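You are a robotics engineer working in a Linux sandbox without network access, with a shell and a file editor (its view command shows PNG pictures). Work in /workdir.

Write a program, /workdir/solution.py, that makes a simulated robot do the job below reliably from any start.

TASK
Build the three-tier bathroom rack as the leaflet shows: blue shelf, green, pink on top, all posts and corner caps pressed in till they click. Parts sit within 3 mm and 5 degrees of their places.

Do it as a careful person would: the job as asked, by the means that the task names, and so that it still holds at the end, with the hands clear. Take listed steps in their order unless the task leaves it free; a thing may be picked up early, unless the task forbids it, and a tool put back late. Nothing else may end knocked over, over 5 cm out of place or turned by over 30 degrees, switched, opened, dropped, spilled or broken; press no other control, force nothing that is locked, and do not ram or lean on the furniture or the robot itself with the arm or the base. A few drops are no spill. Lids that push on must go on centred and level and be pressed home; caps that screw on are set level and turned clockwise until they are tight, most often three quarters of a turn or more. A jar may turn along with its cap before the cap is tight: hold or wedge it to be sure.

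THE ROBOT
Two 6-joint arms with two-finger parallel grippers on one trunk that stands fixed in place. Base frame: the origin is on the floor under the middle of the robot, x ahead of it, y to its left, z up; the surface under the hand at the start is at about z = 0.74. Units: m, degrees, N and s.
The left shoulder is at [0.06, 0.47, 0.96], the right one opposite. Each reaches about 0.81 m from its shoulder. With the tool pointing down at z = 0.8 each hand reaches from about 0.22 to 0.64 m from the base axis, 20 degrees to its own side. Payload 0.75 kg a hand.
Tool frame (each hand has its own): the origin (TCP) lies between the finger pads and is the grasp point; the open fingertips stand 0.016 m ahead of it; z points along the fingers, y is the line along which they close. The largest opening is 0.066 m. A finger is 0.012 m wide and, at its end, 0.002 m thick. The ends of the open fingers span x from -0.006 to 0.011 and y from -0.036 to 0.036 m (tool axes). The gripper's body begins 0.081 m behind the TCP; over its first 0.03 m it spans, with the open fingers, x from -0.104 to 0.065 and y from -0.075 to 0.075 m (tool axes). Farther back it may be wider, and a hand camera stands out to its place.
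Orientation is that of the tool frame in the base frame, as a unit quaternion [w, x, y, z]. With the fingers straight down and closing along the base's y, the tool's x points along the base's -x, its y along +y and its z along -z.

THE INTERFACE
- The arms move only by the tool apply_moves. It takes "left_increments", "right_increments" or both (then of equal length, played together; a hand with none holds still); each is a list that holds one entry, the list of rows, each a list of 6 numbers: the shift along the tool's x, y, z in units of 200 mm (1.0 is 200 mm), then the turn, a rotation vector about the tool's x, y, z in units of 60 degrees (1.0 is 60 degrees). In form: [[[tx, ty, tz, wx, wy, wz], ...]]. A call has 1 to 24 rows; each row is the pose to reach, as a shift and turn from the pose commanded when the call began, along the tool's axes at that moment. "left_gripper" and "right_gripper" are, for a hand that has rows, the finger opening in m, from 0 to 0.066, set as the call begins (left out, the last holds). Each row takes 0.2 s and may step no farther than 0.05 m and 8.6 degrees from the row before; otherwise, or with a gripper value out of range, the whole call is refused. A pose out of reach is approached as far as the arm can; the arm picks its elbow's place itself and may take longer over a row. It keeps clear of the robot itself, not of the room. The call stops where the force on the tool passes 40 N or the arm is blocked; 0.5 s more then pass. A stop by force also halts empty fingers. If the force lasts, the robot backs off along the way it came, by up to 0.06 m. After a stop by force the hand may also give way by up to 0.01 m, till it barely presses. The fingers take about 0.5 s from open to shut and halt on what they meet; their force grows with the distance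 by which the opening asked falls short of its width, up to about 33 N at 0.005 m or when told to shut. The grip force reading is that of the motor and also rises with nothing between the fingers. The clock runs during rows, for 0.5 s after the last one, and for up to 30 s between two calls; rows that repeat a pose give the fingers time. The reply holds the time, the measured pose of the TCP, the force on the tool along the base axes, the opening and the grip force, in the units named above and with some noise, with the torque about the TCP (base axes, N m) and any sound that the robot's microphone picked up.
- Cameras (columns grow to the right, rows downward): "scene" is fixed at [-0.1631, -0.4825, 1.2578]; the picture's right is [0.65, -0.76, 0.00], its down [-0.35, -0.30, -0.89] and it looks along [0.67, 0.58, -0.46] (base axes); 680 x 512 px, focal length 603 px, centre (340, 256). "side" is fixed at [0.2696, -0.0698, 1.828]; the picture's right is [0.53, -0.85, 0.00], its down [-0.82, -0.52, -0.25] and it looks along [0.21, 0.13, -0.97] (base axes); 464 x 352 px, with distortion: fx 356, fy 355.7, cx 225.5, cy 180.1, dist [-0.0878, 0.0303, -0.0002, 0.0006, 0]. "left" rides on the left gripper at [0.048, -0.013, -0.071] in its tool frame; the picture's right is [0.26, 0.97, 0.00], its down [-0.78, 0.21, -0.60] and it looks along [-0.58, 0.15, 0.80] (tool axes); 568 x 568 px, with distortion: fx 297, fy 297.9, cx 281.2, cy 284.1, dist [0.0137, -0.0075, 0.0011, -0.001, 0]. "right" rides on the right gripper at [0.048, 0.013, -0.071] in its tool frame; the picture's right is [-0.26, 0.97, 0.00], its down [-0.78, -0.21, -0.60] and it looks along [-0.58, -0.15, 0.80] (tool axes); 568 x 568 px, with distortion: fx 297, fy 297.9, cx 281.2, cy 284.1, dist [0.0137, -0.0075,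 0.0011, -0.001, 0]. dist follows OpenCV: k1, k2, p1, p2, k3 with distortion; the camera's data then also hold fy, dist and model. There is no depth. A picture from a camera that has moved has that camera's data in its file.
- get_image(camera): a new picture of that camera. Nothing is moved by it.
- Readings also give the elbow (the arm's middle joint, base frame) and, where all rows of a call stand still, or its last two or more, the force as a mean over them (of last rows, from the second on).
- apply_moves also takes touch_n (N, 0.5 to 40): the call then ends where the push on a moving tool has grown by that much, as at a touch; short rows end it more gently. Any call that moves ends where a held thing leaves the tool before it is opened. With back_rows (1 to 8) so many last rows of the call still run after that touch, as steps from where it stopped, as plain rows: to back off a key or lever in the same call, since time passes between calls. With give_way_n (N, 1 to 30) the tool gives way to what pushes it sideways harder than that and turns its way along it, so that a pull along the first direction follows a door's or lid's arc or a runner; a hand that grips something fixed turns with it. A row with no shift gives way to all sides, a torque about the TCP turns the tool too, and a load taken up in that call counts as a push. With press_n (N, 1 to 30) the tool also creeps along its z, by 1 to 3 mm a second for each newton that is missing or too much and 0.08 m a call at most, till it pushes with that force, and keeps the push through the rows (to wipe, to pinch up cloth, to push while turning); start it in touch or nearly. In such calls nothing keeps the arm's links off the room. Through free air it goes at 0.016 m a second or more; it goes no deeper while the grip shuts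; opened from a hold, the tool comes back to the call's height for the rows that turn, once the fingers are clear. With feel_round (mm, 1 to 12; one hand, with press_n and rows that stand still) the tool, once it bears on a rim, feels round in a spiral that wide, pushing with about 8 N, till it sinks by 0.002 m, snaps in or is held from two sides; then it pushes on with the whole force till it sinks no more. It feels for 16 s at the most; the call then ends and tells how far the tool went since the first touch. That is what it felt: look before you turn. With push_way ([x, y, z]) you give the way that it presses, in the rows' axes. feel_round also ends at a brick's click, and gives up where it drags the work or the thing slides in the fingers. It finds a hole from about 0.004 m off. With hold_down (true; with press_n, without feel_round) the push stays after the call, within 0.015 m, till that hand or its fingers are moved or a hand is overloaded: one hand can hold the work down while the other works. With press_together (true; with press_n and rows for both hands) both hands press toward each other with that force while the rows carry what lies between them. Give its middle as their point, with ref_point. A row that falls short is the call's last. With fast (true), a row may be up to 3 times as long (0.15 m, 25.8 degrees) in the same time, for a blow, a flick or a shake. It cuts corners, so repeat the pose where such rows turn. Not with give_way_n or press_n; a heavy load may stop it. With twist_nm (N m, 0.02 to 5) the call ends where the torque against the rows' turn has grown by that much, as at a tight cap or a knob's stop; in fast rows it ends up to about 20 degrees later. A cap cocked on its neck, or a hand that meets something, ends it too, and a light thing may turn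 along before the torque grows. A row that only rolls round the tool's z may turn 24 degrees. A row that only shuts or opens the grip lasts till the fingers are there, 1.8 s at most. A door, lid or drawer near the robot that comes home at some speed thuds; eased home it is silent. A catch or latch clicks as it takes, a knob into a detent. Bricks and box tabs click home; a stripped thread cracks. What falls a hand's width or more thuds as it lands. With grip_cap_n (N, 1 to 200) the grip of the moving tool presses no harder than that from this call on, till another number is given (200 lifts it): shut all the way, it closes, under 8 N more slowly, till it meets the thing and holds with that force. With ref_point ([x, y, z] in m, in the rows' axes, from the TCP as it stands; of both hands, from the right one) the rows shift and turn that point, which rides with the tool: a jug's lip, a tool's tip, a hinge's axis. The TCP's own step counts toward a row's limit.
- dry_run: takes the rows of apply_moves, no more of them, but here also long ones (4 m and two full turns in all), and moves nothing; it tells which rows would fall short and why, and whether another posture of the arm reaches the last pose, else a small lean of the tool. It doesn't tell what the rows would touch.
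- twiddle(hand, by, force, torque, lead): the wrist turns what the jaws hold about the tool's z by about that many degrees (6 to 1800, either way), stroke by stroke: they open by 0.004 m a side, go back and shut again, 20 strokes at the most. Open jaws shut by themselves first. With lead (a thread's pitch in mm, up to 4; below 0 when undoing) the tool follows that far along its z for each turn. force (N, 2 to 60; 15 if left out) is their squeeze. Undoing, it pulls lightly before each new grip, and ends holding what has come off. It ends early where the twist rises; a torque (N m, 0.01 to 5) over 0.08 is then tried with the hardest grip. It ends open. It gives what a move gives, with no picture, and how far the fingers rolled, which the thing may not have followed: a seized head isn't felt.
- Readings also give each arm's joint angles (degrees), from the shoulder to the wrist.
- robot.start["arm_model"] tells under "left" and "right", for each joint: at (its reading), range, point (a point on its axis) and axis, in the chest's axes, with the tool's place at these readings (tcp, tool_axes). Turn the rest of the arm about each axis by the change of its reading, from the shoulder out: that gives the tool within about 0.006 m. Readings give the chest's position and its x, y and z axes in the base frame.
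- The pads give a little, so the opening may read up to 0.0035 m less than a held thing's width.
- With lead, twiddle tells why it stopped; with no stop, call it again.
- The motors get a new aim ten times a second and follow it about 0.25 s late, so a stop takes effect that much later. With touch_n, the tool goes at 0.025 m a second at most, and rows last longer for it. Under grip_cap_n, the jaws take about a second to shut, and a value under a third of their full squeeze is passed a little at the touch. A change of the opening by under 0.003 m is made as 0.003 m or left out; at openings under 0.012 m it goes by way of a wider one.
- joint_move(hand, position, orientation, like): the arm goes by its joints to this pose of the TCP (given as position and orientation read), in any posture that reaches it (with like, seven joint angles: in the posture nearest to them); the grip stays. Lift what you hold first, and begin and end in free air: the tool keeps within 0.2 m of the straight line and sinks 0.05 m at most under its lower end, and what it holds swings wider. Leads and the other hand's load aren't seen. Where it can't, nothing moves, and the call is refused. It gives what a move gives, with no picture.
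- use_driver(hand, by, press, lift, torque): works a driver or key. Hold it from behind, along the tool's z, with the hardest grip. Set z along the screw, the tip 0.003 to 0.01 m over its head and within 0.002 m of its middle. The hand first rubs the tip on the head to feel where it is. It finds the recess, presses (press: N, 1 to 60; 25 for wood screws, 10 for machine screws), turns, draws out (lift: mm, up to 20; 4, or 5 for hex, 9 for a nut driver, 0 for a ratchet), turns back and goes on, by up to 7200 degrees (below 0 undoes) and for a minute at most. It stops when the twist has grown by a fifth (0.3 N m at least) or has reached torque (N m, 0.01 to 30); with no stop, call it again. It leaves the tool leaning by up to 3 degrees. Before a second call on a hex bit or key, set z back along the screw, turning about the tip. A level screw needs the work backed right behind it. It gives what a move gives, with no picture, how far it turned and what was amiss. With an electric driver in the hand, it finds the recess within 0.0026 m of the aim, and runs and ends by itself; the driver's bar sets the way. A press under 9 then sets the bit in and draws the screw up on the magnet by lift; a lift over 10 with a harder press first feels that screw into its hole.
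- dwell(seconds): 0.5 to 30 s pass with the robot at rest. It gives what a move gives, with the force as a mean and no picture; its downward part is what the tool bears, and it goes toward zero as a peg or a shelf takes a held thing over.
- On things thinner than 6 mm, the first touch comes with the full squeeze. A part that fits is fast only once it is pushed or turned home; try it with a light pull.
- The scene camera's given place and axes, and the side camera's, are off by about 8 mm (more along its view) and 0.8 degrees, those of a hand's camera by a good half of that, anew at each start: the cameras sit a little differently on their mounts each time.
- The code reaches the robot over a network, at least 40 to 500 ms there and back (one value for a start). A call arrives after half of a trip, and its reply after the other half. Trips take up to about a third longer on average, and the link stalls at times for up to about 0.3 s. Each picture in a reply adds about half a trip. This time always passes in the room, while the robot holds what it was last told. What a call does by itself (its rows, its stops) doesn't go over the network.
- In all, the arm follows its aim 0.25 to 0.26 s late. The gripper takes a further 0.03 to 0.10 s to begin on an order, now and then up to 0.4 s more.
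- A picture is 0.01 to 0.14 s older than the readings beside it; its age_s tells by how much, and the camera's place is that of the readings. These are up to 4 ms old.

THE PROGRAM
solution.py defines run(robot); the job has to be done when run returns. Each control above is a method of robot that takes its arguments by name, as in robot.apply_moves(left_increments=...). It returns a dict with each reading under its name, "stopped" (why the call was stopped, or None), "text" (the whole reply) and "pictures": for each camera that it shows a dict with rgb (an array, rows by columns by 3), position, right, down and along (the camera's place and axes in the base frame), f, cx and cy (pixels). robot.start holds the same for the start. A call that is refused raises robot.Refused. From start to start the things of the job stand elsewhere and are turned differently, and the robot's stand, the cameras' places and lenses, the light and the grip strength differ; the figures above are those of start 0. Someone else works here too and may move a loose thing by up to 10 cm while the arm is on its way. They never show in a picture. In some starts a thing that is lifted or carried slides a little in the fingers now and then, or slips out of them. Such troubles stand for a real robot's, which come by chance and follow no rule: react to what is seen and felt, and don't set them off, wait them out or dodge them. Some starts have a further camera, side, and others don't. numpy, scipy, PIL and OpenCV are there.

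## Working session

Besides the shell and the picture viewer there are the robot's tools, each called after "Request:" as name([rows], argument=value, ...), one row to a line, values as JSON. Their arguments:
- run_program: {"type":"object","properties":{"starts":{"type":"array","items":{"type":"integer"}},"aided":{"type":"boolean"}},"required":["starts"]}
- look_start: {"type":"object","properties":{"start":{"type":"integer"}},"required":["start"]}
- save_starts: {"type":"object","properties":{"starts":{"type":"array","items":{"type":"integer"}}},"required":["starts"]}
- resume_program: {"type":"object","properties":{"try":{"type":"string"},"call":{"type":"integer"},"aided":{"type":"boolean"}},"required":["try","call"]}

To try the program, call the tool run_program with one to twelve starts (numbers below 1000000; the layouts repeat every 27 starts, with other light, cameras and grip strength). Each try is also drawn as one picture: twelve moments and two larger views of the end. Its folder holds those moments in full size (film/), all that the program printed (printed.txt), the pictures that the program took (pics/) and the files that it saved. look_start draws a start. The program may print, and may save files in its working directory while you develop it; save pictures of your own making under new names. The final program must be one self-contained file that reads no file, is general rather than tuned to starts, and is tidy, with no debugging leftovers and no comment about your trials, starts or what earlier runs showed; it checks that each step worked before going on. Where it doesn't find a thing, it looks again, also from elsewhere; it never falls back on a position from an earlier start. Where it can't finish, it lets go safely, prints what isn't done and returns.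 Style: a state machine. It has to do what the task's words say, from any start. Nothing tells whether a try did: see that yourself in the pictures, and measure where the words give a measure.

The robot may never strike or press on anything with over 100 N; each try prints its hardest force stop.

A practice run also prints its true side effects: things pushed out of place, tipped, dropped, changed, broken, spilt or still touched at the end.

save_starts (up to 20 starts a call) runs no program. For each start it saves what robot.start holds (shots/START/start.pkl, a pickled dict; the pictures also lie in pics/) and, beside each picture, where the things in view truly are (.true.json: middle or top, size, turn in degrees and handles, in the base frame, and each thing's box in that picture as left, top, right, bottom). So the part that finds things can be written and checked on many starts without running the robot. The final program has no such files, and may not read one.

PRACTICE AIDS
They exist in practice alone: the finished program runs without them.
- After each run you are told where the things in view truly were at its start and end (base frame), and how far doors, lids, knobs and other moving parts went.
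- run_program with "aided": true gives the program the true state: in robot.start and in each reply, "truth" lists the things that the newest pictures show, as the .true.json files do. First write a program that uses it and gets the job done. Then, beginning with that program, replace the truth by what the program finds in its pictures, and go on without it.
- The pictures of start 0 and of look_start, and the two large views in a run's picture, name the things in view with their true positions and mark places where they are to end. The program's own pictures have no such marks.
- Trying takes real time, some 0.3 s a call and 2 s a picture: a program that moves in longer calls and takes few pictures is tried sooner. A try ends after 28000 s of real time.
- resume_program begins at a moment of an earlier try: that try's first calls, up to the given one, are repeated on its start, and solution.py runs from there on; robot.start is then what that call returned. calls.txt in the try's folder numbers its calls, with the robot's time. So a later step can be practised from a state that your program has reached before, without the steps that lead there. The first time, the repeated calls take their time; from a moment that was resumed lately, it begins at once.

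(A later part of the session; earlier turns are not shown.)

```bash
cd /workdir; cat src/75_hands.py
```

```text
# ------------------------------------------------------- what the hands do

SEARCH_PATTERN = np.array([0 * X, 0 * X, X, -X, Y, -Y]) * 1.5 * MM
TIP = np.array([PAD, 0, FINGERTIP])
EMPTY = 0.8 * MM        # shut fingers read less than this
SLIDES = [pose(turn(Y * tilt * DEG), (x * MM, 0, z * MM))       # how a load may shift between the pads
          for tilt, x, z in product((0, -11, 11), (0, -4.8, 4.8), (0, -5, 7))]


def sight_pin(shots, kind, expected, prior, reaches=(12, 8, 5, 3, 2, 2)):
    return fit(shots, pin_marks(kind), expected, prior, reaches)


def sight_load(arm, sight):
    """Fit a hand's load where it should be, unless it fits clearly better where it may have slid to."""
    def merit(fitted):
        # A shelf fits about as well one floor slot along, so a shift across the pads must earn its place.
        across = carry(inverse(arm.pose) @ fitted.pose @ inverse(arm.load.grasp), TIP)[0] - PAD
        return fitted.hits * fitted.share / (1 + (across / 0.012) ** 2)

    found = sight(arm.pose @ arm.load.grasp)
    slid = sight(max((sight(arm.pose @ slide @ arm.load.grasp) for slide in SLIDES), key=merit).pose)
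    LOG_('  slid?', round(merit(slid) / max(merit(found), 1), 2), round(slid.share, 2), gap(slid.pose, found.pose) / np.repeat([MM, DEG], 3))
    return slid if slid.share > 0.45 and merit(slid) > 1.15 * merit(found) else found


def past_load(shot):
    """The picture without what the hand's load hides."""
    load = shot.arm.load
    if load is None:
        return shot
    if load.what in COLOURS:
        return shot.without([], cv2.dilate(shot.coloured(load.what).astype(np.uint8), np.ones((25, 25), np.uint8)))
    return shot.without(Pin(load.what, shot.tool @ load.grasp).pieces)


class Hands:
    """The two arms' skills. Each checks its own result and raises Trouble if it is amiss."""

    def __init__(self, robot):
        self.left, self.right = Arm(robot, 'left'), Arm(robot, 'right')
        self.scene = Scene(self.left.chain.shoulder)
        self.random = np.random.default_rng(0)

    @property
    def holder(self):
        return next((arm for arm in (self.left, self.right) if arm.load is not None), None)

    def other(self, arm):
        return self.right if arm is self.left else self.left

    def other_cloud(self, arm):
        other = self.other(arm)
        held = [] if other.load is None else [other.load.cloud(other.pose @ other.load.grasp)]
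        return np.vstack([arm_cloud(other, other.q)] + held)

    # Travel

    def travel(self, arm, q, opening=None):
        """Go to a posture round all that is known. False if there is no way."""
        widest = max(arm.opening, opening or 0)
        alone, beside = (Space(arm, clouds, widest, arm.load).clearance(q) for clouds in ([], [self.other_cloud(arm)]))
        if beside < min(alone, 0.018):
            return False
        route = Space(arm, self.scene.obstacles() + [self.other_cloud(arm)], widest, arm.load).route(q)
        if route is not None:
            arm.swing(*route, opening=opening)
        return route is not None

    def park(self, arm):
        rest = arm.chain.shoulder + (0.27, -0.06 * np.sign(arm.chain.shoulder[1]), 0.15)
        axes = aimed(arm.azimuth(rest), 0, np.clip(arm.q[5], -90 * DEG, 90 * DEG))
        if not self.travel(arm, arm.solve(pose(axes, rest))):
            raise Trouble(f'the {arm.side} arm finds no way to its rest')

    def go(self, arm, T, opening=None):
        """Go to a tool pose, sending the other arm away if it is in the way."""
        q = None if T is None else arm.solve(T)
        if q is None:
            raise Trouble(f"a place is out of the {arm.side} arm's reach")
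        if not self.travel(arm, q, opening):
            self.park(self.other(arm))
            if not self.travel(arm, q, opening):
                raise Trouble(f'the {arm.side} arm finds no way')

    @staticmethod
    def draw_back(arm, way):
        """Shift the tool by as much of this way as the arm can."""
        for share in (1, 0.7, 0.4):
            if arm.line_to(shifted(arm.pose, share * way), 0.01) is not None:
                return arm.slide(shifted(arm.pose, share * way), 0.008)

    def get_clear(self, arm):
        """Feel whether the load is still there, and take the hand out of close quarters."""
        load = arm.load
        if load is not None and arm.grip(0) < EMPTY:
            arm.load = None
            if load.what in COLOURS:
                T = arm.pose @ load.grasp
                self.scene.shelves[load.what] = flat_pose(*T[:2, 3], load.rest[2, 3], heading(T[:3, 0]))
        space = Space(arm, self.scene.obstacles() + [self.other_cloud(arm)], None, arm.load)
        if space.clearance(arm.q) < 0.012:
            if arm.load is None:
                self.let_go(arm)
            else:
                self.draw_back(arm, 0.03 * Z)

    # Gripping

    def close_on(self, arm, tool, grip, what):
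        """Come in along the fingers, shut them, and feel whether the part is between them."""
        arm.slide(backed(tool, 4 * MM))
        arm.settle(backed(tool, 2 * MM), TIP, (0.8 * MM, 1.2 * MM, 1.8 * MM), twist=1.5 * DEG)
        if norm(gap(tool, arm.pose)[:3]) > 6 * MM:
            raise Trouble(f'something is in the way of the {arm.side} hand')
        arm.slide(tool, touching=True)
        width = arm.grip(0)
        LOG_('  shut on', what, round(width / MM, 1), 'of', grip.width / MM, gap(tool, arm.pose)[:3] / MM)
        if not max(grip.width - 5 * MM, EMPTY) < width < grip.width + 3 * MM:
            arm.grip(grip.opening)
            self.draw_back(arm, -STANDOFF * tool[:3, 2])
            raise Trouble(f'the {arm.side} hand shut to {width / MM:.1f} mm on a {what}')

    def let_go(self, arm, play=12 * MM):
        """Open a little and draw back along the fingers."""
        arm.load = None
        arm.grip(arm.opening + play)
        self.draw_back(arm, -0.045 * arm.pose[:3, 2])

    def gauge_pin(self, arm, shot):
        """Measure how the pin sits in the fingers."""
        kind = arm.load.what
        prior = spread_in(shot.tool, (2, 0.5, 2), (0.6, 4, 0.6))
        found = sight_load(arm, lambda T: sight_pin([shot], kind, T, prior, (10, 7, 5, 3, 2, 2)))
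        DEBUG('gauge', shot, kind, found, shot.tool @ arm.load.grasp)
        if found.share < 0.4:
            raise Trouble(f'the {kind.name} is not seen in the {arm.side} hand')
        arm.load.grasp = inverse(shot.tool) @ found.pose

    def look_closely(self, arm, pin):
        """Place a loose pin exactly, from the hand that hovers over it."""
        shot, guesses = arm.look(), [pin.pose]
        if pin.kind is CAP:
            guesses.append(lying(CAP, pin.middle, heading(-pin.pose[:3, 2])))
        spread = ((8, 8, 2), (1.5, 1.5, 0.1)) if pin.upright else ((2, 8, 8), (15, 1.5, 0.1))
        found = max((sight_pin([shot], pin.kind, T, spread_in(T, *spread)) for T in guesses), key=lambda f: f.hits)
        DEBUG('pick', shot, pin.kind, found, pin.pose)
        if found.share < 0.45:
            raise Trouble(f'a {pin.kind.name} is not where it was')
        pin.pose = found.pose

    def pick_pin(self, pin, arm, grips):
        """Take a loose post or cap, after a close look at it."""
        for attempt in range(5):
            _, grip = best_grip(arm, self.scene.obstacles(pin), pin.pose, grips)
            if grip is None:
                raise Trouble(f'the {arm.side} hand has no grip on a {pin.kind.name}')
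            hover = backed(pin.pose @ inverse(grip.grasp), STANDOFF)
            way = gap(hover, arm.pose)
            if attempt and norm(way[:3]) < 0.01 and norm(way[3:]) < 10 * DEG:
                break
            self.go(arm, hover, grip.opening)
            self.look_closely(arm, pin)
        else:
            raise Trouble(f'the {pin.kind.name} keeps shifting')
        if abs(arm.opening - grip.opening) > 3 * MM:
            arm.grip(grip.opening)
        self.close_on(arm, pin.pose @ inverse(grip.grasp), grip, pin.kind.name)
        self.scene.pins.remove(pin)
        rough = grip.slew is not None
        T = pin.pose @ pose(turn(X * grip.slew)) if rough else pin.pose
        arm.load = Load(pin.kind, inverse(arm.pose) @ T, None if pin.upright else T, rough)
        self.draw_back(arm, 0.03 * Z)
        if not rough:
            arm.load.centre()
        if pin.kind is POST:
            self.gauge_pin(arm, arm.look())

    def set_pin_down(self, arm, place):
        pin, tool = Pin(arm.load.what, place), place @ inverse(arm.load.grasp)
        self.go(arm, shifted(tool, 0.03 * Z))
        arm.slide(shifted(tool, 4 * MM * Z), 0.008)
        arm.settle(shifted(tool, 3 * MM * Z), TIP, (3 * MM, 3 * MM, MM), np.eye(3), 3 * DEG)
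        arm.slide(tool, touching=True)
        self.scene.pins.append(pin)
        self.let_go(arm)
        return pin

    def sweep(self, cap, arm, first, last):
        """Push a cap along the table with the held post."""
        tip = carry(arm.load.grasp, -PEG * Z)
        self.go(arm, shifted(first, 0.04 * Z))
        arm.slide(shifted(first, 3 * MM * Z), 0.008)
        arm.settle(first, tip, (3 * MM, 3 * MM, MM), np.eye(3), 3 * DEG)
        arm.slide(last, 0.004, touching=True)
        cap.pose = shifted(cap.pose, gap(last, first)[:3] - 0.016 * unit(gap(last, first)[:3]))
        self.draw_back(arm, 0.04 * Z)
        self.gauge_pin(arm, arm.look())

    # From hand to hand

    def plan_handover(self, giver, grips):
        """A posture of the giver from which the other hand can take the pin, and that grip."""
        taker, side = self.other(giver), np.sign(giver.chain.shoulder[1])
        random, options = self.random, []
        for _ in range(2500):
            place = random.uniform((0.32, -0.2, 0.93), (0.52, 0.2, 1.15))
            azimuth, tilt, roll = random.uniform((10, 20, -180), (110, 100, 180)) * DEG
            tool, grip = pose(aimed(side * azimuth, tilt, roll), place), grips[random.integers(len(grips))]
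            q_take = taker.solve(tool)
            q_give = None if q_take is None else giver.solve(tool @ grip.grasp @ inverse(giver.load.grasp))
            if q_give is not None:
                sight = unit(tool[:3, :3] @ (0.07 * Z - taker.mount[:3, 3]))
                cost = strain(taker, q_take) + strain(giver, q_give) + 2 * sight[2] + 3 * place[2]
                options.append((cost, q_give, tool, grip))
        obstacles, best = self.scene.obstacles(), (np.inf, None, None)
        for cost, q_give, tool, grip in sorted(options, key=lambda option: option[0]):
            if cost >= best[0]:
                break
            way = [taker.solve(backed(tool, back)) for back in (0, STANDOFF)]
            away = giver.solve(backed(giver.pose_at(q_give), 0.045))
            if way[1] is None or away is None or np.abs([way[1] - way[0], away - q_give]).max() > 30 * DEG:
                continue
            room = min([Space(taker, obstacles, grip.opening).clearance(q) for q in way]
                       + [Space(giver, obstacles, None, giver.load).clearance(q) for q in (q_give, away)])
            between = Space(taker, [arm_cloud(giver, q_give)], grip.opening).clearance(way[0])
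            if room > 0.022 and between > 0:
                best = min(best, (cost + 2 * np.exp(-between / (3 * MM)), q_give, grip), key=lambda b: b[0])
        return best[1:]

    def hand_over(self, giver):
        """The other hand takes the pin by its free end."""
        taker, load = self.other(giver), giver.load
        if load.what is POST and load.held_at > POST.body / 2:
            load.grasp = load.grasp @ POST_ENDS_SWAPPED
        q, grip = self.plan_handover(giver, top_grips(load.what, peg=load.what is CAP and load.held_at > 0))
        if grip is None:
            load.rough = True
            raise Trouble('no way to pass the part from hand to hand')
        LOG_('  handover', q / DEG, giver.pose_at(q)[:3, 3], taker.solve(giver.pose_at(q) @ load.grasp @ inverse(grip.grasp)) / DEG)
        self.go(giver, giver.pose_at(q))
        pin = giver.pose @ load.grasp
        self.go(taker, backed(pin @ inverse(grip.grasp), STANDOFF), grip.opening)
        giver.grip(0)
        pin, shot = giver.pose @ load.grasp, taker.look()
        found = sight_load(giver, lambda T: sight_pin([shot], load.what, T, spread_in(T, 3, (2, 2, 0.1))))
        DEBUG('take', shot, load.what, found, pin)
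        if found.share < 0.35:
            raise Trouble(f'the {taker.side} hand does not see the {load.what.name} that it is to take')
        if norm(found.pose[:3, 3] - pin[:3, 3]) > 0.01 or angle_between(found.pose[:3, 2], pin[:3, 2]) > 10 * DEG:
            load.grasp = inverse(giver.pose) @ found.pose
            raise Trouble(f'the {load.what.name} has slid in the {giver.side} hand')
        self.close_on(taker, found.pose @ inverse(grip.grasp), grip, load.what.name)
        taker.load = Load(load.what, inverse(taker.pose) @ found.pose)
        taker.load.centre()
        self.let_go(giver)

    # Building

    def sight_tier(self, shot, tier):
        """The pose of the rack's top shelf."""
        expected = self.scene.tier_pose(tier)
        view = past_load(shot).without([piece for pin in self.scene.rack_pins() for piece in pin.pieces
                                        if pin.pose[2, 3] > expected[2, 3] - 0.01])
        found = refine_shelf(view, COLOURS[tier], expected, spread_in(expected, (10, 10, 3), (1, 1, 3)))
        DEBUG('tier', view, COLOURS[tier], found, expected)
        if not good_shelf(found):
            raise Trouble('the rack is not where it was')
        self.scene.note_tier(found.pose)
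        return found.pose

    def pose_over(self, shelf, hole, grasp, obstacles):
        """The tool pose that brings a held pin to a shelf's hole, with the camera over the shelf; or None."""
        arm, options = self.left, []
        space = Space(arm, obstacles, 0.032)
        for spin in np.arange(24) * np.pi / 12:
            tool = shelf @ pose(turn(Z * spin), hole) @ inverse(grasp)
            way = [arm.solve(shifted(tool, lift * Z)) for lift in (-0.005, 0.045)]
            if way[0] is not None and way[1] is not None:
                facing = unit(shelf[:3, :3] @ -hole) @ tool[:3, 0]
                options.append((strain(arm, way[0]) + strain(arm, way[1]) - min(facing, 0.6), tool, way))
        return next((tool for _, tool, way in sorted(options, key=lambda option: option[0])
                     if space.clearance(way[1]) > 0.012), None)

    def hover_over(self, tier, corner, grasp, opening=None):
        tool = self.pose_over(self.scene.tier_pose(tier), HOLES[corner], grasp, self.scene.obstacles())
        if tool is None:
            raise Trouble('a corner of the rack is out of reach')
        self.go(self.left, shifted(tool, 0.04 * Z), opening)
        return tool

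    def seat_pin(self, tier, corner):
        """Put the left hand's pin into a corner, press it and let go."""
        arm, scene = self.left, self.scene
        self.hover_over(tier, corner, arm.load.grasp)
        clicks = arm.clicks
        for offset in SEARCH_PATTERN:
            shot = arm.look()
            self.gauge_pin(arm, shot)
            shelf, grasp = self.sight_tier(shot, tier), arm.load.grasp
            seat = pose(frame_along(shelf[:3, 2], (shot.tool @ grasp)[:3, 0]), carry(shelf, HOLES[corner]) + offset)
            tool, tip = seat @ inverse(grasp), carry(grasp, -PEG * Z)
            if self.feel_in(tool, tip, PEG):
                break
            arm.slide(shifted(tool, 0.04 * Z))
        else:
            raise Trouble(f'the {arm.load.what.name} does not find its hole')
        arm.load = None
        scene.seated.add((tier, corner))
        if arm.clicks <= clicks:
            arm.press(tip, 20, 5 * MM)
        self.let_go(arm)
        if arm.clicks > clicks:
            scene.clicked.add((tier, corner))

    def feel_in(self, tool, point, depth, twist=1.0 * DEG):
        """Lower the left hand's load over the last bit of a plug fit. False if it sits on the rim."""
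        arm = self.left
        above = shifted(tool, (depth + 4 * MM) * Z)
        arm.slide(above)
        arm.settle(above, point, axes=np.eye(3), twist=twist)
        LOG_('  above', (carry(arm.pose, point) - carry(tool, point)) / MM, gap(arm.pose, tool)[3:] / DEG, arm.force)
        for lift, leeway in ((depth - 6 * MM, 3.8 * MM), (0, 6 * MM)):
            arm.slide(shifted(tool, lift * Z), 0.004, touching=True)
            LOG_('  feel_in', lift, (carry(arm.pose, point) - carry(tool, point)) / MM, arm.force)
            if (carry(arm.pose, point) - carry(tool, point))[2] > lift + leeway:
                return False
        return True

    def press_home(self, tier, corner):
        """Press on a seated pin with the shut fingers."""
        arm, scene, top = self.left, self.scene, TIER_PINS[tier].top * Z
        tool = self.hover_over(tier, corner, grasp_at(DOWN, top, 0), 0.0)
        shelf, clicks = self.sight_tier(arm.look(), tier), arm.clicks
        tool = shifted(tool, carry(shelf, HOLES[corner] + top) - carry(tool, TIP))
        arm.slide(shifted(tool, 8 * MM * Z))
        arm.settle(shifted(tool, 8 * MM * Z), TIP)
        arm.slide(tool, 0.004, touching=True)
        proud = arm.press(TIP, 35, 8 * MM) - carry(tool, TIP)[2]
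        LOG_('  pressed home', arm.clicks - clicks, proud / MM)
        arm.slide(shifted(tool, 0.03 * Z))
        if arm.clicks > clicks:
            scene.clicked.add((tier, corner))
        elif abs(proud) > 3 * MM:
            raise Trouble(f'a {TIER_PINS[tier].name} does not go home')

    # Shelves

    def gauge_shelf(self, arm, shot):
        """Measure how the shelf sits in the fingers."""
        colour = arm.load.what
        found = sight_load(arm, lambda T: refine_shelf(shot, colour, T, belief(4 * MM, 3 * DEG)))
        DEBUG('held', shot, colour, found, shot.tool @ arm.load.grasp)
        if found.share < 0.4 or found.hits < 25:
            raise Trouble(f'the {colour} shelf is not seen in the hand')
        arm.load.grasp = inverse(shot.tool) @ found.pose

    def shelf_goal(self, grasp, place, space, lifts=(-0.005, 0.05)):
        """Cost and tool pose for holding a shelf at a place, either way round, and this far above it."""
        arm, options = self.left, []
        for half_turn in (0, np.pi):
            tool = place @ pose(turn(Z * half_turn)) @ inverse(grasp)
            way = [arm.solve(shifted(tool, lift * Z)) for lift in lifts]
            if all(q is not None and space.clearance(q, 0.02) > 0 for q in way):
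                options.append((max(strain(arm, q) for q in way), tool))
        return min(options, key=lambda option: option[0], default=(None, None))

    def shelf_grip(self, shelf, place, here, there):
        """A grip by which a shelf can be taken among the obstacles here and set down among those there."""
        space = Space(self.left, there, 0.024)
        _, grip = best_grip(self.left, here, shelf, WALL_GRIPS, lambda way: self.shelf_goal(way.grasp, place, space)[0])
        return grip

    def holding_at(self, place):
        """The tool pose that brings the held shelf to a place."""
        space = Space(self.left, self.scene.fixtures())
        _, tool = self.shelf_goal(self.left.load.grasp, place, space, (0, 0.03))
        if tool is None:
            raise Trouble("the shelf's place is out of reach")
        return tool

    def pick_shelf(self, colour, place):
        """Take a shelf by a wall, so that it can be set down at this place."""
        arm, scene = self.left, self.scene
        for attempt in range(5):
            shelf, others = scene.shelves[colour], scene.obstacles(colour)
            grip = self.shelf_grip(shelf, place, others, others)
            if grip is None:
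                raise Trouble(f'no grip on the {colour} shelf')
            hover = backed(shelf @ inverse(grip.grasp), STANDOFF)
            way = gap(hover, arm.pose)
            if attempt and norm(way[:3]) < 0.01 and norm(way[3:]) < 5 * DEG:
                break
            self.go(arm, hover, grip.opening)
            shot = arm.look()
            found = refine_shelf(shot, colour, shelf, spread_in(shelf, (10, 10, 3), (1, 1, 3)))
            DEBUG('shelf', shot, colour, found, shelf)
            if not good_shelf(found):
                raise Trouble(f'the {colour} shelf is not where it was')
            scene.shelves[colour] = found.pose
        else:
            raise Trouble(f'the {colour} shelf keeps shifting')
        self.close_on(arm, shelf @ inverse(grip.grasp), grip, 'shelf')
        arm.load = Load(colour, inverse(arm.pose) @ shelf, scene.shelves.pop(colour))
        self.draw_back(arm, 0.03 * Z)
        self.gauge_shelf(arm, arm.look())

    def set_shelf_down(self, place):
        arm, colour = self.left, self.left.load.what
        self.go(arm, shifted(self.holding_at(place), 0.03 * Z))
        self.gauge_shelf(arm, arm.look())
        tool = self.holding_at(place)
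        arm.slide(shifted(tool, -3 * MM * Z), 0.008, touching=True)
        self.scene.shelves[colour] = tool @ arm.load.grasp
        self.let_go(arm, 18 * MM)

    def peep_past_shelf(self, shot):
        """A tool pose near the held shelf's place from which the camera sees much of the rack."""
        arm, scene, view = self.left, self.scene, past_load(shot)
        tool = self.holding_at(scene.tier_pose(scene.tiers))
        edges = carry(scene.tier_pose(scene.tiers - 1), SHELF_EDGES[0])
        space, options = Space(arm, scene.obstacles(), None, arm.load), []
        for way in lattice((-0.15, -0.15, 0.045), (0.15, 0.15, 0.075), 0.031):
            q = arm.solve(shifted(tool, way))
            if q is not None and space.clearance(q) > 0.015:
                seen = view.lookup(view.free, view.project(carry(inverse(shifted(tool, way) @ arm.mount), edges)))
                options.append((8 * norm(way) + strain(arm, q) - 10 * min(seen.mean(), 0.4), shifted(tool, way)))
        return min(options, key=lambda option: option[0], default=(0, None))[1]

    def seat_shelf(self):
        """Lower the held shelf on to the four posts and let go."""
        arm, scene = self.left, self.scene
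        tier = scene.tiers
        for offset in SEARCH_PATTERN:
            self.go(arm, self.peep_past_shelf(arm.look()))
            self.sight_tier(arm.look(), tier - 1)
            place = shifted(scene.tier_pose(tier), offset)
            self.go(arm, shifted(self.holding_at(place), 0.03 * Z))
            self.gauge_shelf(arm, arm.look())
            if self.feel_in(self.holding_at(place), arm.load.grasp[:3, 3], PEG, 0.35 * DEG):
                self.gauge_shelf(arm, arm.look())
                heights = carry(arm.pose @ arm.load.grasp, HOLES)[:, 2] - place[2, 3]
                LOG_('  corner heights', heights / MM)
                if heights.max() < 7 * MM:
                    scene.tiers += 1
                    return self.let_go(arm, 18 * MM)
            self.draw_back(arm, 0.03 * Z)
            self.gauge_shelf(arm, arm.look())
        raise Trouble('the shelf does not find the posts')
```

```bash
cd /workdir; cat src/80_eyes.py src/70_scene.py src/20_parts.py
```

```text
# -------------------------------------------------------- what the eyes do

SHELF_LOOKOUTS = ((0.42, 0.16), (0.40, 0.44), (0.60, 0.52), (0.58, 0.22), (0.45, 0.62), (0.45, -0.05))
TABLE_LOOKOUTS = ((0.36, 0.70), (0.58, 0.62), (0.34, 0.48), (0.60, 0.40), (0.33, 0.24), (0.60, 0.20),
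                  (0.46, 0.12), (0.62, 0.04), (0.33, 0.04), (0.33, -0.08), (0.62, -0.04), (0.48, -0.12),
                  (0.62, -0.20), (0.31, -0.20), (0.56, -0.34), (0.34, -0.34))
WHOLE_TABLE = (0.14, -0.56), (FARTHEST, 1.1)


class Eyes:
    """Looks for the parts with the hand cameras and keeps the scene up to date."""

    def __init__(self, hands):
        self.hands, self.scene = hands, hands.scene
        self.random = hands.random
        self.first_shots = []

    def look_at(self, arm, point, distances=(0.17, 0.3), choices=12):
        """A picture of a point, from the steepest of some random postures that show it."""
        space, options = Space(arm, self.scene.obstacles(), None if arm.load else OPEN, arm.load), []
        aim = np.array([-0.25, 0.4, 1] if arm.load else [-0.12, 0, 1])      # past the fingers and their load
        for n in range(8000):
            distance = self.random.uniform(*distances) + 0.04 * (n // 1000)
            swerve, tilt, roll = self.random.uniform((-50, -25, -130), (50, 55, 130)) * DEG
            axes = aimed(arm.azimuth(point) + swerve, tilt, roll)
            tool = pose(axes, point - axes @ aim * distance)
            q = arm.solve(tool)
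            if q is not None and space.clearance(q) > space.margin + 5 * MM:
                slant = angle_between(carry(tool, arm.mount[:3, 3]) - point, Z)
                options.append((2 * slant ** 2 + strain(arm, q), tool))
            if len(options) >= choices or options and n > 2000:
                break
        else:
            raise Trouble(f'the {arm.side} camera cannot be brought to see a place')
        self.hands.go(arm, min(options, key=lambda option: option[0])[1], None if arm.load else OPEN)
        return past_load(arm.look())

    def look_round(self, points):
        hands = self.hands
        return [self.look_at(hands.left if point[1] > 0 else hands.right, np.array(point)) for point in points]

    # Before the work

    def spot_shelves(self, shot):
        found = {colour: find_shelf(shot, colour, TABLE + SHELF_HEIGHT[colour]) for colour in COLOURS}
        found = {colour: sight for colour, sight in found.items() if sight is not None}
        self.scene.shelves.update({colour: sight.pose for colour, sight in found.items()})
        return found

    def find_shelves(self):
        for x, y in SHELF_LOOKOUTS * 2:
            self.spot_shelves(self.look_at(self.hands.left, np.array([x, y, TABLE]), (0.26, 0.36)))
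            if len(self.scene.shelves) == len(COLOURS):
                return
        raise Trouble('not all shelves are seen')

    def calibrate(self):
        """Look at the shelves from many sides till each arm's errors are known."""
        hands, scene = self.hands, self.scene
        calibration, self.first_shots = Calibration([hands.left, hands.right]), []
        for arm, farthest in ((hands.left, 0.28), (hands.right, 0.36)):
            hands.park(hands.other(arm))
            for n in range(30):
                nearest = min(COLOURS, key=lambda colour: scene.shelves[colour][1, 3])
                colour = COLOURS[n % 3] if arm is hands.left else nearest
                shot = self.look_at(arm, scene.shelves[colour][:3, 3], (0.14, farthest), choices=1)
                self.first_shots.append(shot)
                for colour, found in self.spot_shelves(shot).items():
                    calibration.add(shot, colour, found)
                useful = {tuple(view[1]) for view in calibration.views if view[0] is arm}
                if len(useful) > 3 and calibration.solve() < 2.5 and len(useful) >= 12:
                    break
            else:
                raise Trouble(f'the {arm.side} arm cannot be calibrated')
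            arm.calibrated = True
            LOG_(arm.side, n, np.median(calibration.misfits), arm.errors / np.r_[[DEG] * 12, [MM] * 3, [DEG] * 3, [MM] * 3])
        for shot in self.first_shots:
            shot.relocate()

    # Taking stock

    def best_sight(self, shots, colour, height):
        """The pose of a level shelf at about this height, from the pictures that show most of it."""
        shots = sorted(shots, key=lambda shot: -(shot.coloured(colour) & shot.free).sum())[:4]
        sights = [sight for sight in (find_shelf(shot, colour, height) for shot in shots) if sight is not None]
        return max(sights, key=lambda sight: sight.hits).pose if sights else None

    def chart_shelves(self, shots):
        """Place the rack and the loose shelves. False if one isn't found."""
        scene = self.scene
        if scene.tiers < len(COLOURS) and len(scene.clicked) == scene.tiers * len(HOLES):
            colour, place = COLOURS[scene.tiers], scene.tier_pose(scene.tiers)
            T = self.best_sight(shots, colour, place[2, 3])
            if T is not None and norm(T[:3, 3] - place[:3, 3]) < 6 * MM:
                scene.tiers += 1
                del scene.shelves[colour]
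        top = self.best_sight(shots, COLOURS[scene.tiers - 1], scene.tier_pose(scene.tiers - 1)[2, 3])
        if top is None:
            return False
        scene.note_tier(top)
        for colour in COLOURS[scene.tiers:]:
            T = self.best_sight(shots, colour, TABLE + SHELF_HEIGHT[colour])
            if T is None:
                return False
            scene.shelves[colour] = T
        return True

    def filled_corners(self, shots):
        """The corners of the top shelf in which a pin is seen."""
        tier = self.scene.tiers - 1
        return {(tier, corner) for corner in range(len(HOLES))
                if standing_pin(shots, TIER_PINS[tier], self.scene.seat(tier, corner)[:3, 3]) is not None}

    def bare_cells(self, chart):
        """The cells of the table on which no shelf stands; the shelves and the rack are hidden."""
        scene, (x, y, _) = self.scene, np.moveaxis(chart.cells, -1, 0)
        bare = (x > scene.front) & (y < scene.wall - 8 * MM)
        if len(scene.leaflet):
            bare &= x < np.interp(y, scene.leaflet[:, 1], scene.leaflet[:, 0] - 8 * MM, np.inf, np.inf)
        for T in scene.shelves.values():
            bare &= ~chart.within(T, SHELF_HALF)
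        hulls = [carry(T, shelf_hull(colour)) for colour, T in scene.shelves.items()]
        hulls += [carry(scene.tier_pose(tier), shelf_hull(COLOURS[tier])) for tier in range(1, scene.tiers)]
        chart.hide(hulls + [piece for pin in scene.rack_pins() for piece in pin.pieces])
        return bare

    def on_table(self, chart, bare, kinds):
        """The pins that lie on the table, apart from those known."""
        stand = carry(self.scene.stand, box_corners(np.array([[[*-STAND_HALF, TABLE - STAND_TOP], [*STAND_HALF, 0]]])))
        chart.hide([stand] + [piece for pin in self.scene.pins for piece in pin.pieces])
        return chart.lying_pins(TABLE, bare & ~chart.within(self.scene.stand, STAND_HALF), kinds)

    def strays(self, shots):
        """The pins that have fallen into a shelf or on to the stand."""
        scene = self.scene
        trays = [scene.tier_pose(scene.tiers - 1)] + [scene.shelves[colour] for colour in COLOURS[scene.tiers:]]
        for floor, half in [(shifted(T, -SHELF_FLOOR * Z), SHELF_HALF) for T in trays] + [(scene.stand, STAND_HALF)]:
            kinds = [kind for kind in (POST, CAP) if self.missing(kind)]
            if kinds:
                chart = Chart(shots, floor[:2, 3] - 0.16, floor[:2, 3] + 0.16)
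                chart.hide([piece for pin in scene.pins + scene.rack_pins() for piece in pin.pieces])
                yield from chart.lying_pins(floor[2, 3], chart.within(floor, half - 6 * MM), kinds)

    def missing(self, kind):
        """How many pins of a kind are not accounted for."""
        scene, holder = self.scene, self.hands.holder
        known = [pin.kind for pin in scene.pins + scene.rack_pins()] + ([holder.load.what] if holder else [])
        return max(len(HOLES) * TIER_PINS.count(kind) - known.count(kind), 0)

    def note_pins(self, pins):
        for pin in pins:
            if pin is not None and self.missing(pin.kind):
                self.scene.pins.append(pin)

    def take_stock(self, shots):
        """Bring the scene up to date. True if every part is accounted for."""
        scene = self.scene
        if not scene.charted:
            scene.front, wall, scene.leaflet = Chart(shots + self.first_shots, *WHOLE_TABLE).room()
            scene.wall = max(scene.wall, wall)
        if not self.chart_shelves(shots):
            return False
        if scene.charted:
            below = {seat for seat in scene.seated if seat[0] < scene.tiers - 1}
            scene.seated = below | scene.clicked | self.filled_corners(shots)
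        chart = Chart(shots, *WHOLE_TABLE)
        bare = self.bare_cells(chart)
        stand = chart.stand(bare)
        if stand is None:
            return False
        scene.stand, scene.pins = stand, []
        self.note_pins(standing_pin(chart.shots, POST, socket) for socket in carry(stand, SOCKETS))
        self.note_pins(self.on_table(chart, bare, [kind for kind in (POST, CAP) if self.missing(kind)]))
        self.note_pins(self.strays(shots))
        rightmost = min([pin.middle[1] for pin in scene.pins] + list(carry(stand, outline(STAND_HALF, 0, 0.1))[:, 1]))
        scene.border = min(scene.border, rightmost - 0.07) if scene.charted else rightmost - 0.12
        scene.charted, scene.stale, self.first_shots = True, False, []
        return not self.missing(POST) and not self.missing(CAP)

    def look_at_rack(self, count):
        top = self.scene.tier_pose(self.scene.tiers - 1)[:3, 3]
        return [self.look_at(self.hands.left, top, (0.12, 0.22), 3) for _ in range(count)]

    def survey(self):
        """Look over the whole table, and again from elsewhere if something isn't found."""
        scene, shots = self.scene, []
        scene.stale = True
        for round_ in range(3):
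            places = TABLE_LOOKOUTS + self.random.normal(0, 0.03 * round_, (len(TABLE_LOOKOUTS), 2))
            shots += self.look_at_rack(2 * scene.charted)
            shots += self.look_round([(x, min(y, scene.wall - 0.06), TABLE) for x, y in places])
            SHOTS_(shots)
            if self.take_stock(shots):
                return
        if scene.stale:
            raise Trouble('a shelf or the stand is not found')

    def find_again(self, arm, pin):
        """Find where a pin that was put down or pushed has come to lie."""
        shots = [self.look_at(arm, pin.middle, (0.14, 0.22), 6) for _ in range(3)]
        SHOTS_(shots)
        self.scene.pins.remove(pin)
        chart = Chart(shots, pin.middle - 0.15, pin.middle + 0.15)
        self.note_pins(self.on_table(chart, self.bare_cells(chart), [pin.kind]))
        if self.missing(pin.kind):
            raise Trouble(f'a {pin.kind.name} has rolled away')

    # After the work

    def inspect(self):
        """See that the top shelf is level, at its height, and has all its caps."""
        scene, shots = self.scene, self.look_at_rack(3)
        SHOTS_(shots)
        T = self.best_sight(shots, COLOURS[-1], scene.tier_pose(len(COLOURS) - 1)[2, 3])
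        if T is None:
            raise Trouble('the top shelf is not in its place')
        LOG_('  top shelf', (T[:3, 3] - scene.tier_pose(len(COLOURS) - 1)[:3, 3]) / MM, angle_between(T[:3, 2], Z) / DEG)
        scene.note_tier(T)
        while len(self.filled_corners(shots)) < len(HOLES):
            if len(shots) > 8:
                raise Trouble('not all caps are seen on the top shelf')
            shots += self.look_at_rack(2)


# --------------------------------------------------------------- the scene

LEAFLET_RISE = np.array([0.12, 0, 0.28])        # from the leaflet's foot to its top, on the safe side


@dataclass(eq=False)
class Pin:
    """A post or cap. If it lies, its x points down."""
    kind: PinKind
    pose: np.ndarray

    @property
    def upright(self):
        return abs(self.pose[2, 2]) > 0.7

    @property
    def middle(self):
        return carry(self.pose, (self.kind.top - PEG) / 2 * Z)

    @property
    def pieces(self):
        return [carry(self.pose, piece) for piece in self.kind.pieces]


class Scene:
    """Where things were last seen, and how far the rack has got.

    Till the room is charted, it is taken to be as tight as the robot allows.
    """

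    def __init__(self, shoulder):
        self.charted = False
        self.stale = True       # whether things may stand elsewhere than noted
        self.front, self.wall = ROBOT_FRONT, shoulder[1] + 0.14
        self.leaflet = beads((0.61, -0.35, TABLE), (0.61, 0.45, TABLE), 0.01)
        self.border = -0.3      # other people's things may stand to the right of this
        self.shelves = {}       # those that are loose; the blue one carries the rack
        self.pins = []          # those that are loose
        self.stand = None
        self.tiers = 1
        self.seated = set()     # tier and corner of each pin in the rack
        self.clicked = set()

    def tier_pose(self, tier):
        return shifted(self.shelves['blue'], tier * TIER * Z)

    def seat(self, tier, corner):
        return self.tier_pose(tier) @ pose(None, HOLES[corner])

    def note_tier(self, T):
        """Place the rack by a sight of one of its shelves, keeping the corners' numbers."""
        yaw = heading(self.shelves['blue'][:3, 0])
        yaw += wrapped(heading(T[:3, 0]) - yaw, np.pi)
        self.shelves['blue'] = flat_pose(T[0, 3], T[1, 3], TABLE + SHELF_HEIGHT['blue'], yaw)

    def rack_pins(self):
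        standing = sorted(self.seated) if 'blue' in self.shelves else []
        return [Pin(TIER_PINS[tier], self.seat(tier, corner)) for tier, corner in standing]

    def loose(self, kind):
        return [pin for pin in self.pins if pin.kind is kind]

    def room(self):
        """Clouds of the wall, the leaflet and whatever may stand where no one has looked."""
        clouds = [balls((0.4, self.wall + 100, 0.9), 100),
                  balls(self.leaflet[::3, None] + beads(np.zeros(3), LEAFLET_RISE, 0.025), 5 * MM),
                  balls(lattice((0.28, self.border, TABLE), (0.8, self.border, TABLE + 0.13), 0.035), 0.01),
                  balls(lattice((0.28, -0.85, TABLE + 0.15), (0.8, self.border - 0.02, TABLE + 0.15), 0.04), 0.01)]
        if self.stale:
            clouds.append(balls((0.5, 0, TABLE + 0.1 - 100), 100))
        return clouds

    def fixtures(self):
        return self.room() + ([] if self.stand is None else [stand_cloud(self.stand)])

    def obstacles(self, *without):
        """Clouds of everything but some loose pins or shelves."""
        clouds = [shelf_cloud(T) for colour, T in self.shelves.items() if colour not in without]
        clouds += [shelf_cloud(self.tier_pose(tier)) for tier in range(1, self.tiers)]
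        clouds += [pin_cloud(pin.kind, pin.pose) for pin in self.pins + self.rack_pins() if pin not in without]
        return self.fixtures() + clouds


# ------------------------------------------------------------------- parts
# A shelf's frame lies in the middle of its top, x along its length.
# A pin is a post or a cap. Its frame lies in the shoulder that comes to rest
# on the shelf, and its z points away from the peg.

TABLE = 0.74
FARTHEST = 0.86         # no part beyond this x could be reached
COLOURS = ('blue', 'green', 'pink')
SHELF_HALF = np.array([105.4, 70.5]) * MM
SHELF_WALL = 3.5 * MM
SHELF_FLOOR = 29.85 * MM
SHELF_HEIGHT = {'blue': 42 * MM, 'green': 34 * MM, 'pink': 34 * MM}
HOLES = np.array([[94, 59, 0], [-94, 59, 0], [-94, -59, 0], [94, -59, 0]]) * MM
TIER = 100 * MM
PEG = 14 * MM
STAND_HALF = np.array([100, 80]) * MM
STAND_TOP = TABLE + 22 * MM
SOCKETS = np.array([(x, y, 0) for x in (-78, -26, 26, 78) for y in (-58, 0, 58)]) * MM


def rings(*profile, centre=(0, 0, 0), count=48):
    """Points of a solid of revolution, from (height, radius) pairs in mm."""
    round_ = np.array([level(a) for a in np.arange(count) * 2 * np.pi / count])
    return np.vstack([(round_ * r + Z * z) * MM for z, r in profile]) + centre


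@dataclass(frozen=True, eq=False)
class PinKind:
    name: str
    radius: float
    body: float
    top: float
    pieces: tuple


LOWER_PEG = rings((-14, 4.5), (-12.5, 6), (0, 6))
POST = PinKind('post', 9 * MM, 66 * MM, 80 * MM, (
    LOWER_PEG, rings((0, 9), (66, 9)), rings((66, 6), (78.5, 6), (80, 4.5))))
CAP = PinKind('cap', 11 * MM, 18 * MM, 18 * MM, (
    LOWER_PEG, rings((0, 10.9), (10, 11), (14, 10), (16.5, 8.2), (18, 4.2))))
TIER_PINS = (POST, POST, CAP)
POST_ENDS_SWAPPED = pose(turn(X * np.pi), POST.body * Z)


def shelf_hull(colour):
    """Points whose convex hull is the shelf's."""
    depth = SHELF_HEIGHT[colour] / MM
    return np.vstack([rings((0, 11.4), (-32, 10.8), (-depth, 8), centre=hole, count=16)
                      for hole in HOLES])


def shelf_edges():
    """Points on the edges that a shelf shows from above.

    For each: place, direction, the side on which the plastic is lit, and the
    width of the narrowest feature beside it.
    """
    edges = []

    def line(a, b, side, width, count):
        a, b = np.array(a, float), np.array(b, float)
        for t in (np.arange(count) + 0.5) / count:
            edges.append((a + (b - a) * t, unit(b - a), side, width))

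    def arc(centre, radius, middle, half, side, width, count):
        for a in middle + half * ((2 * np.arange(count) + 1) / count - 1):
            edges.append((centre + radius * level(a), level(a + np.pi / 2), side * level(a), width))

    (long_, wide), wall, floor = SHELF_HALF / MM, SHELF_WALL / MM, -SHELF_FLOOR / MM
    for s in (1, -1):
        line((-90, s * wide, 0), (90, s * wide, 0), -s * Y, 30, 40)
        line((s * long_, -55, 0), (s * long_, 55, 0), -s * X, 30, 25)
        line((-82, s * (wide - wall), 0), (82, s * (wide - wall), 0), s * Y, 12, 30)
        line((s * (long_ - wall), -47, 0), (s * (long_ - wall), 47, 0), s * X, 12, 18)
    for hole in HOLES / MM:
        outward = heading(np.sign(hole))
        arc(hole, 11.4, outward, 0.8, -1, 30, 6)
        arc(hole, 10.8, outward + np.pi, 1.5, -1, 12, 10)
        arc(hole - 0.7 * Z, 6.1, 0, np.pi, 1, 12, 20)
    for x in np.arange(-9, 10) * 9.585:
        for y0, y1 in ((-59.2, -26.6), (-20.1, 20.1), (26.6, 59.2)):
            for s in (1, -1):
                line((x + s * 1.37, y0 + 2, floor), (x + s * 1.37, y1 - 2, floor), s * X, 4, 3)
            line((x - 1, y0, floor), (x + 1, y0, floor), -Y, 4, 1)
            line((x - 1, y1, floor), (x + 1, y1, floor), Y, 4, 1)
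    place, direction, side, width = map(np.array, zip(*edges))
    return place * MM, direction, side, width * MM


SHELF_EDGES = shelf_edges()
```

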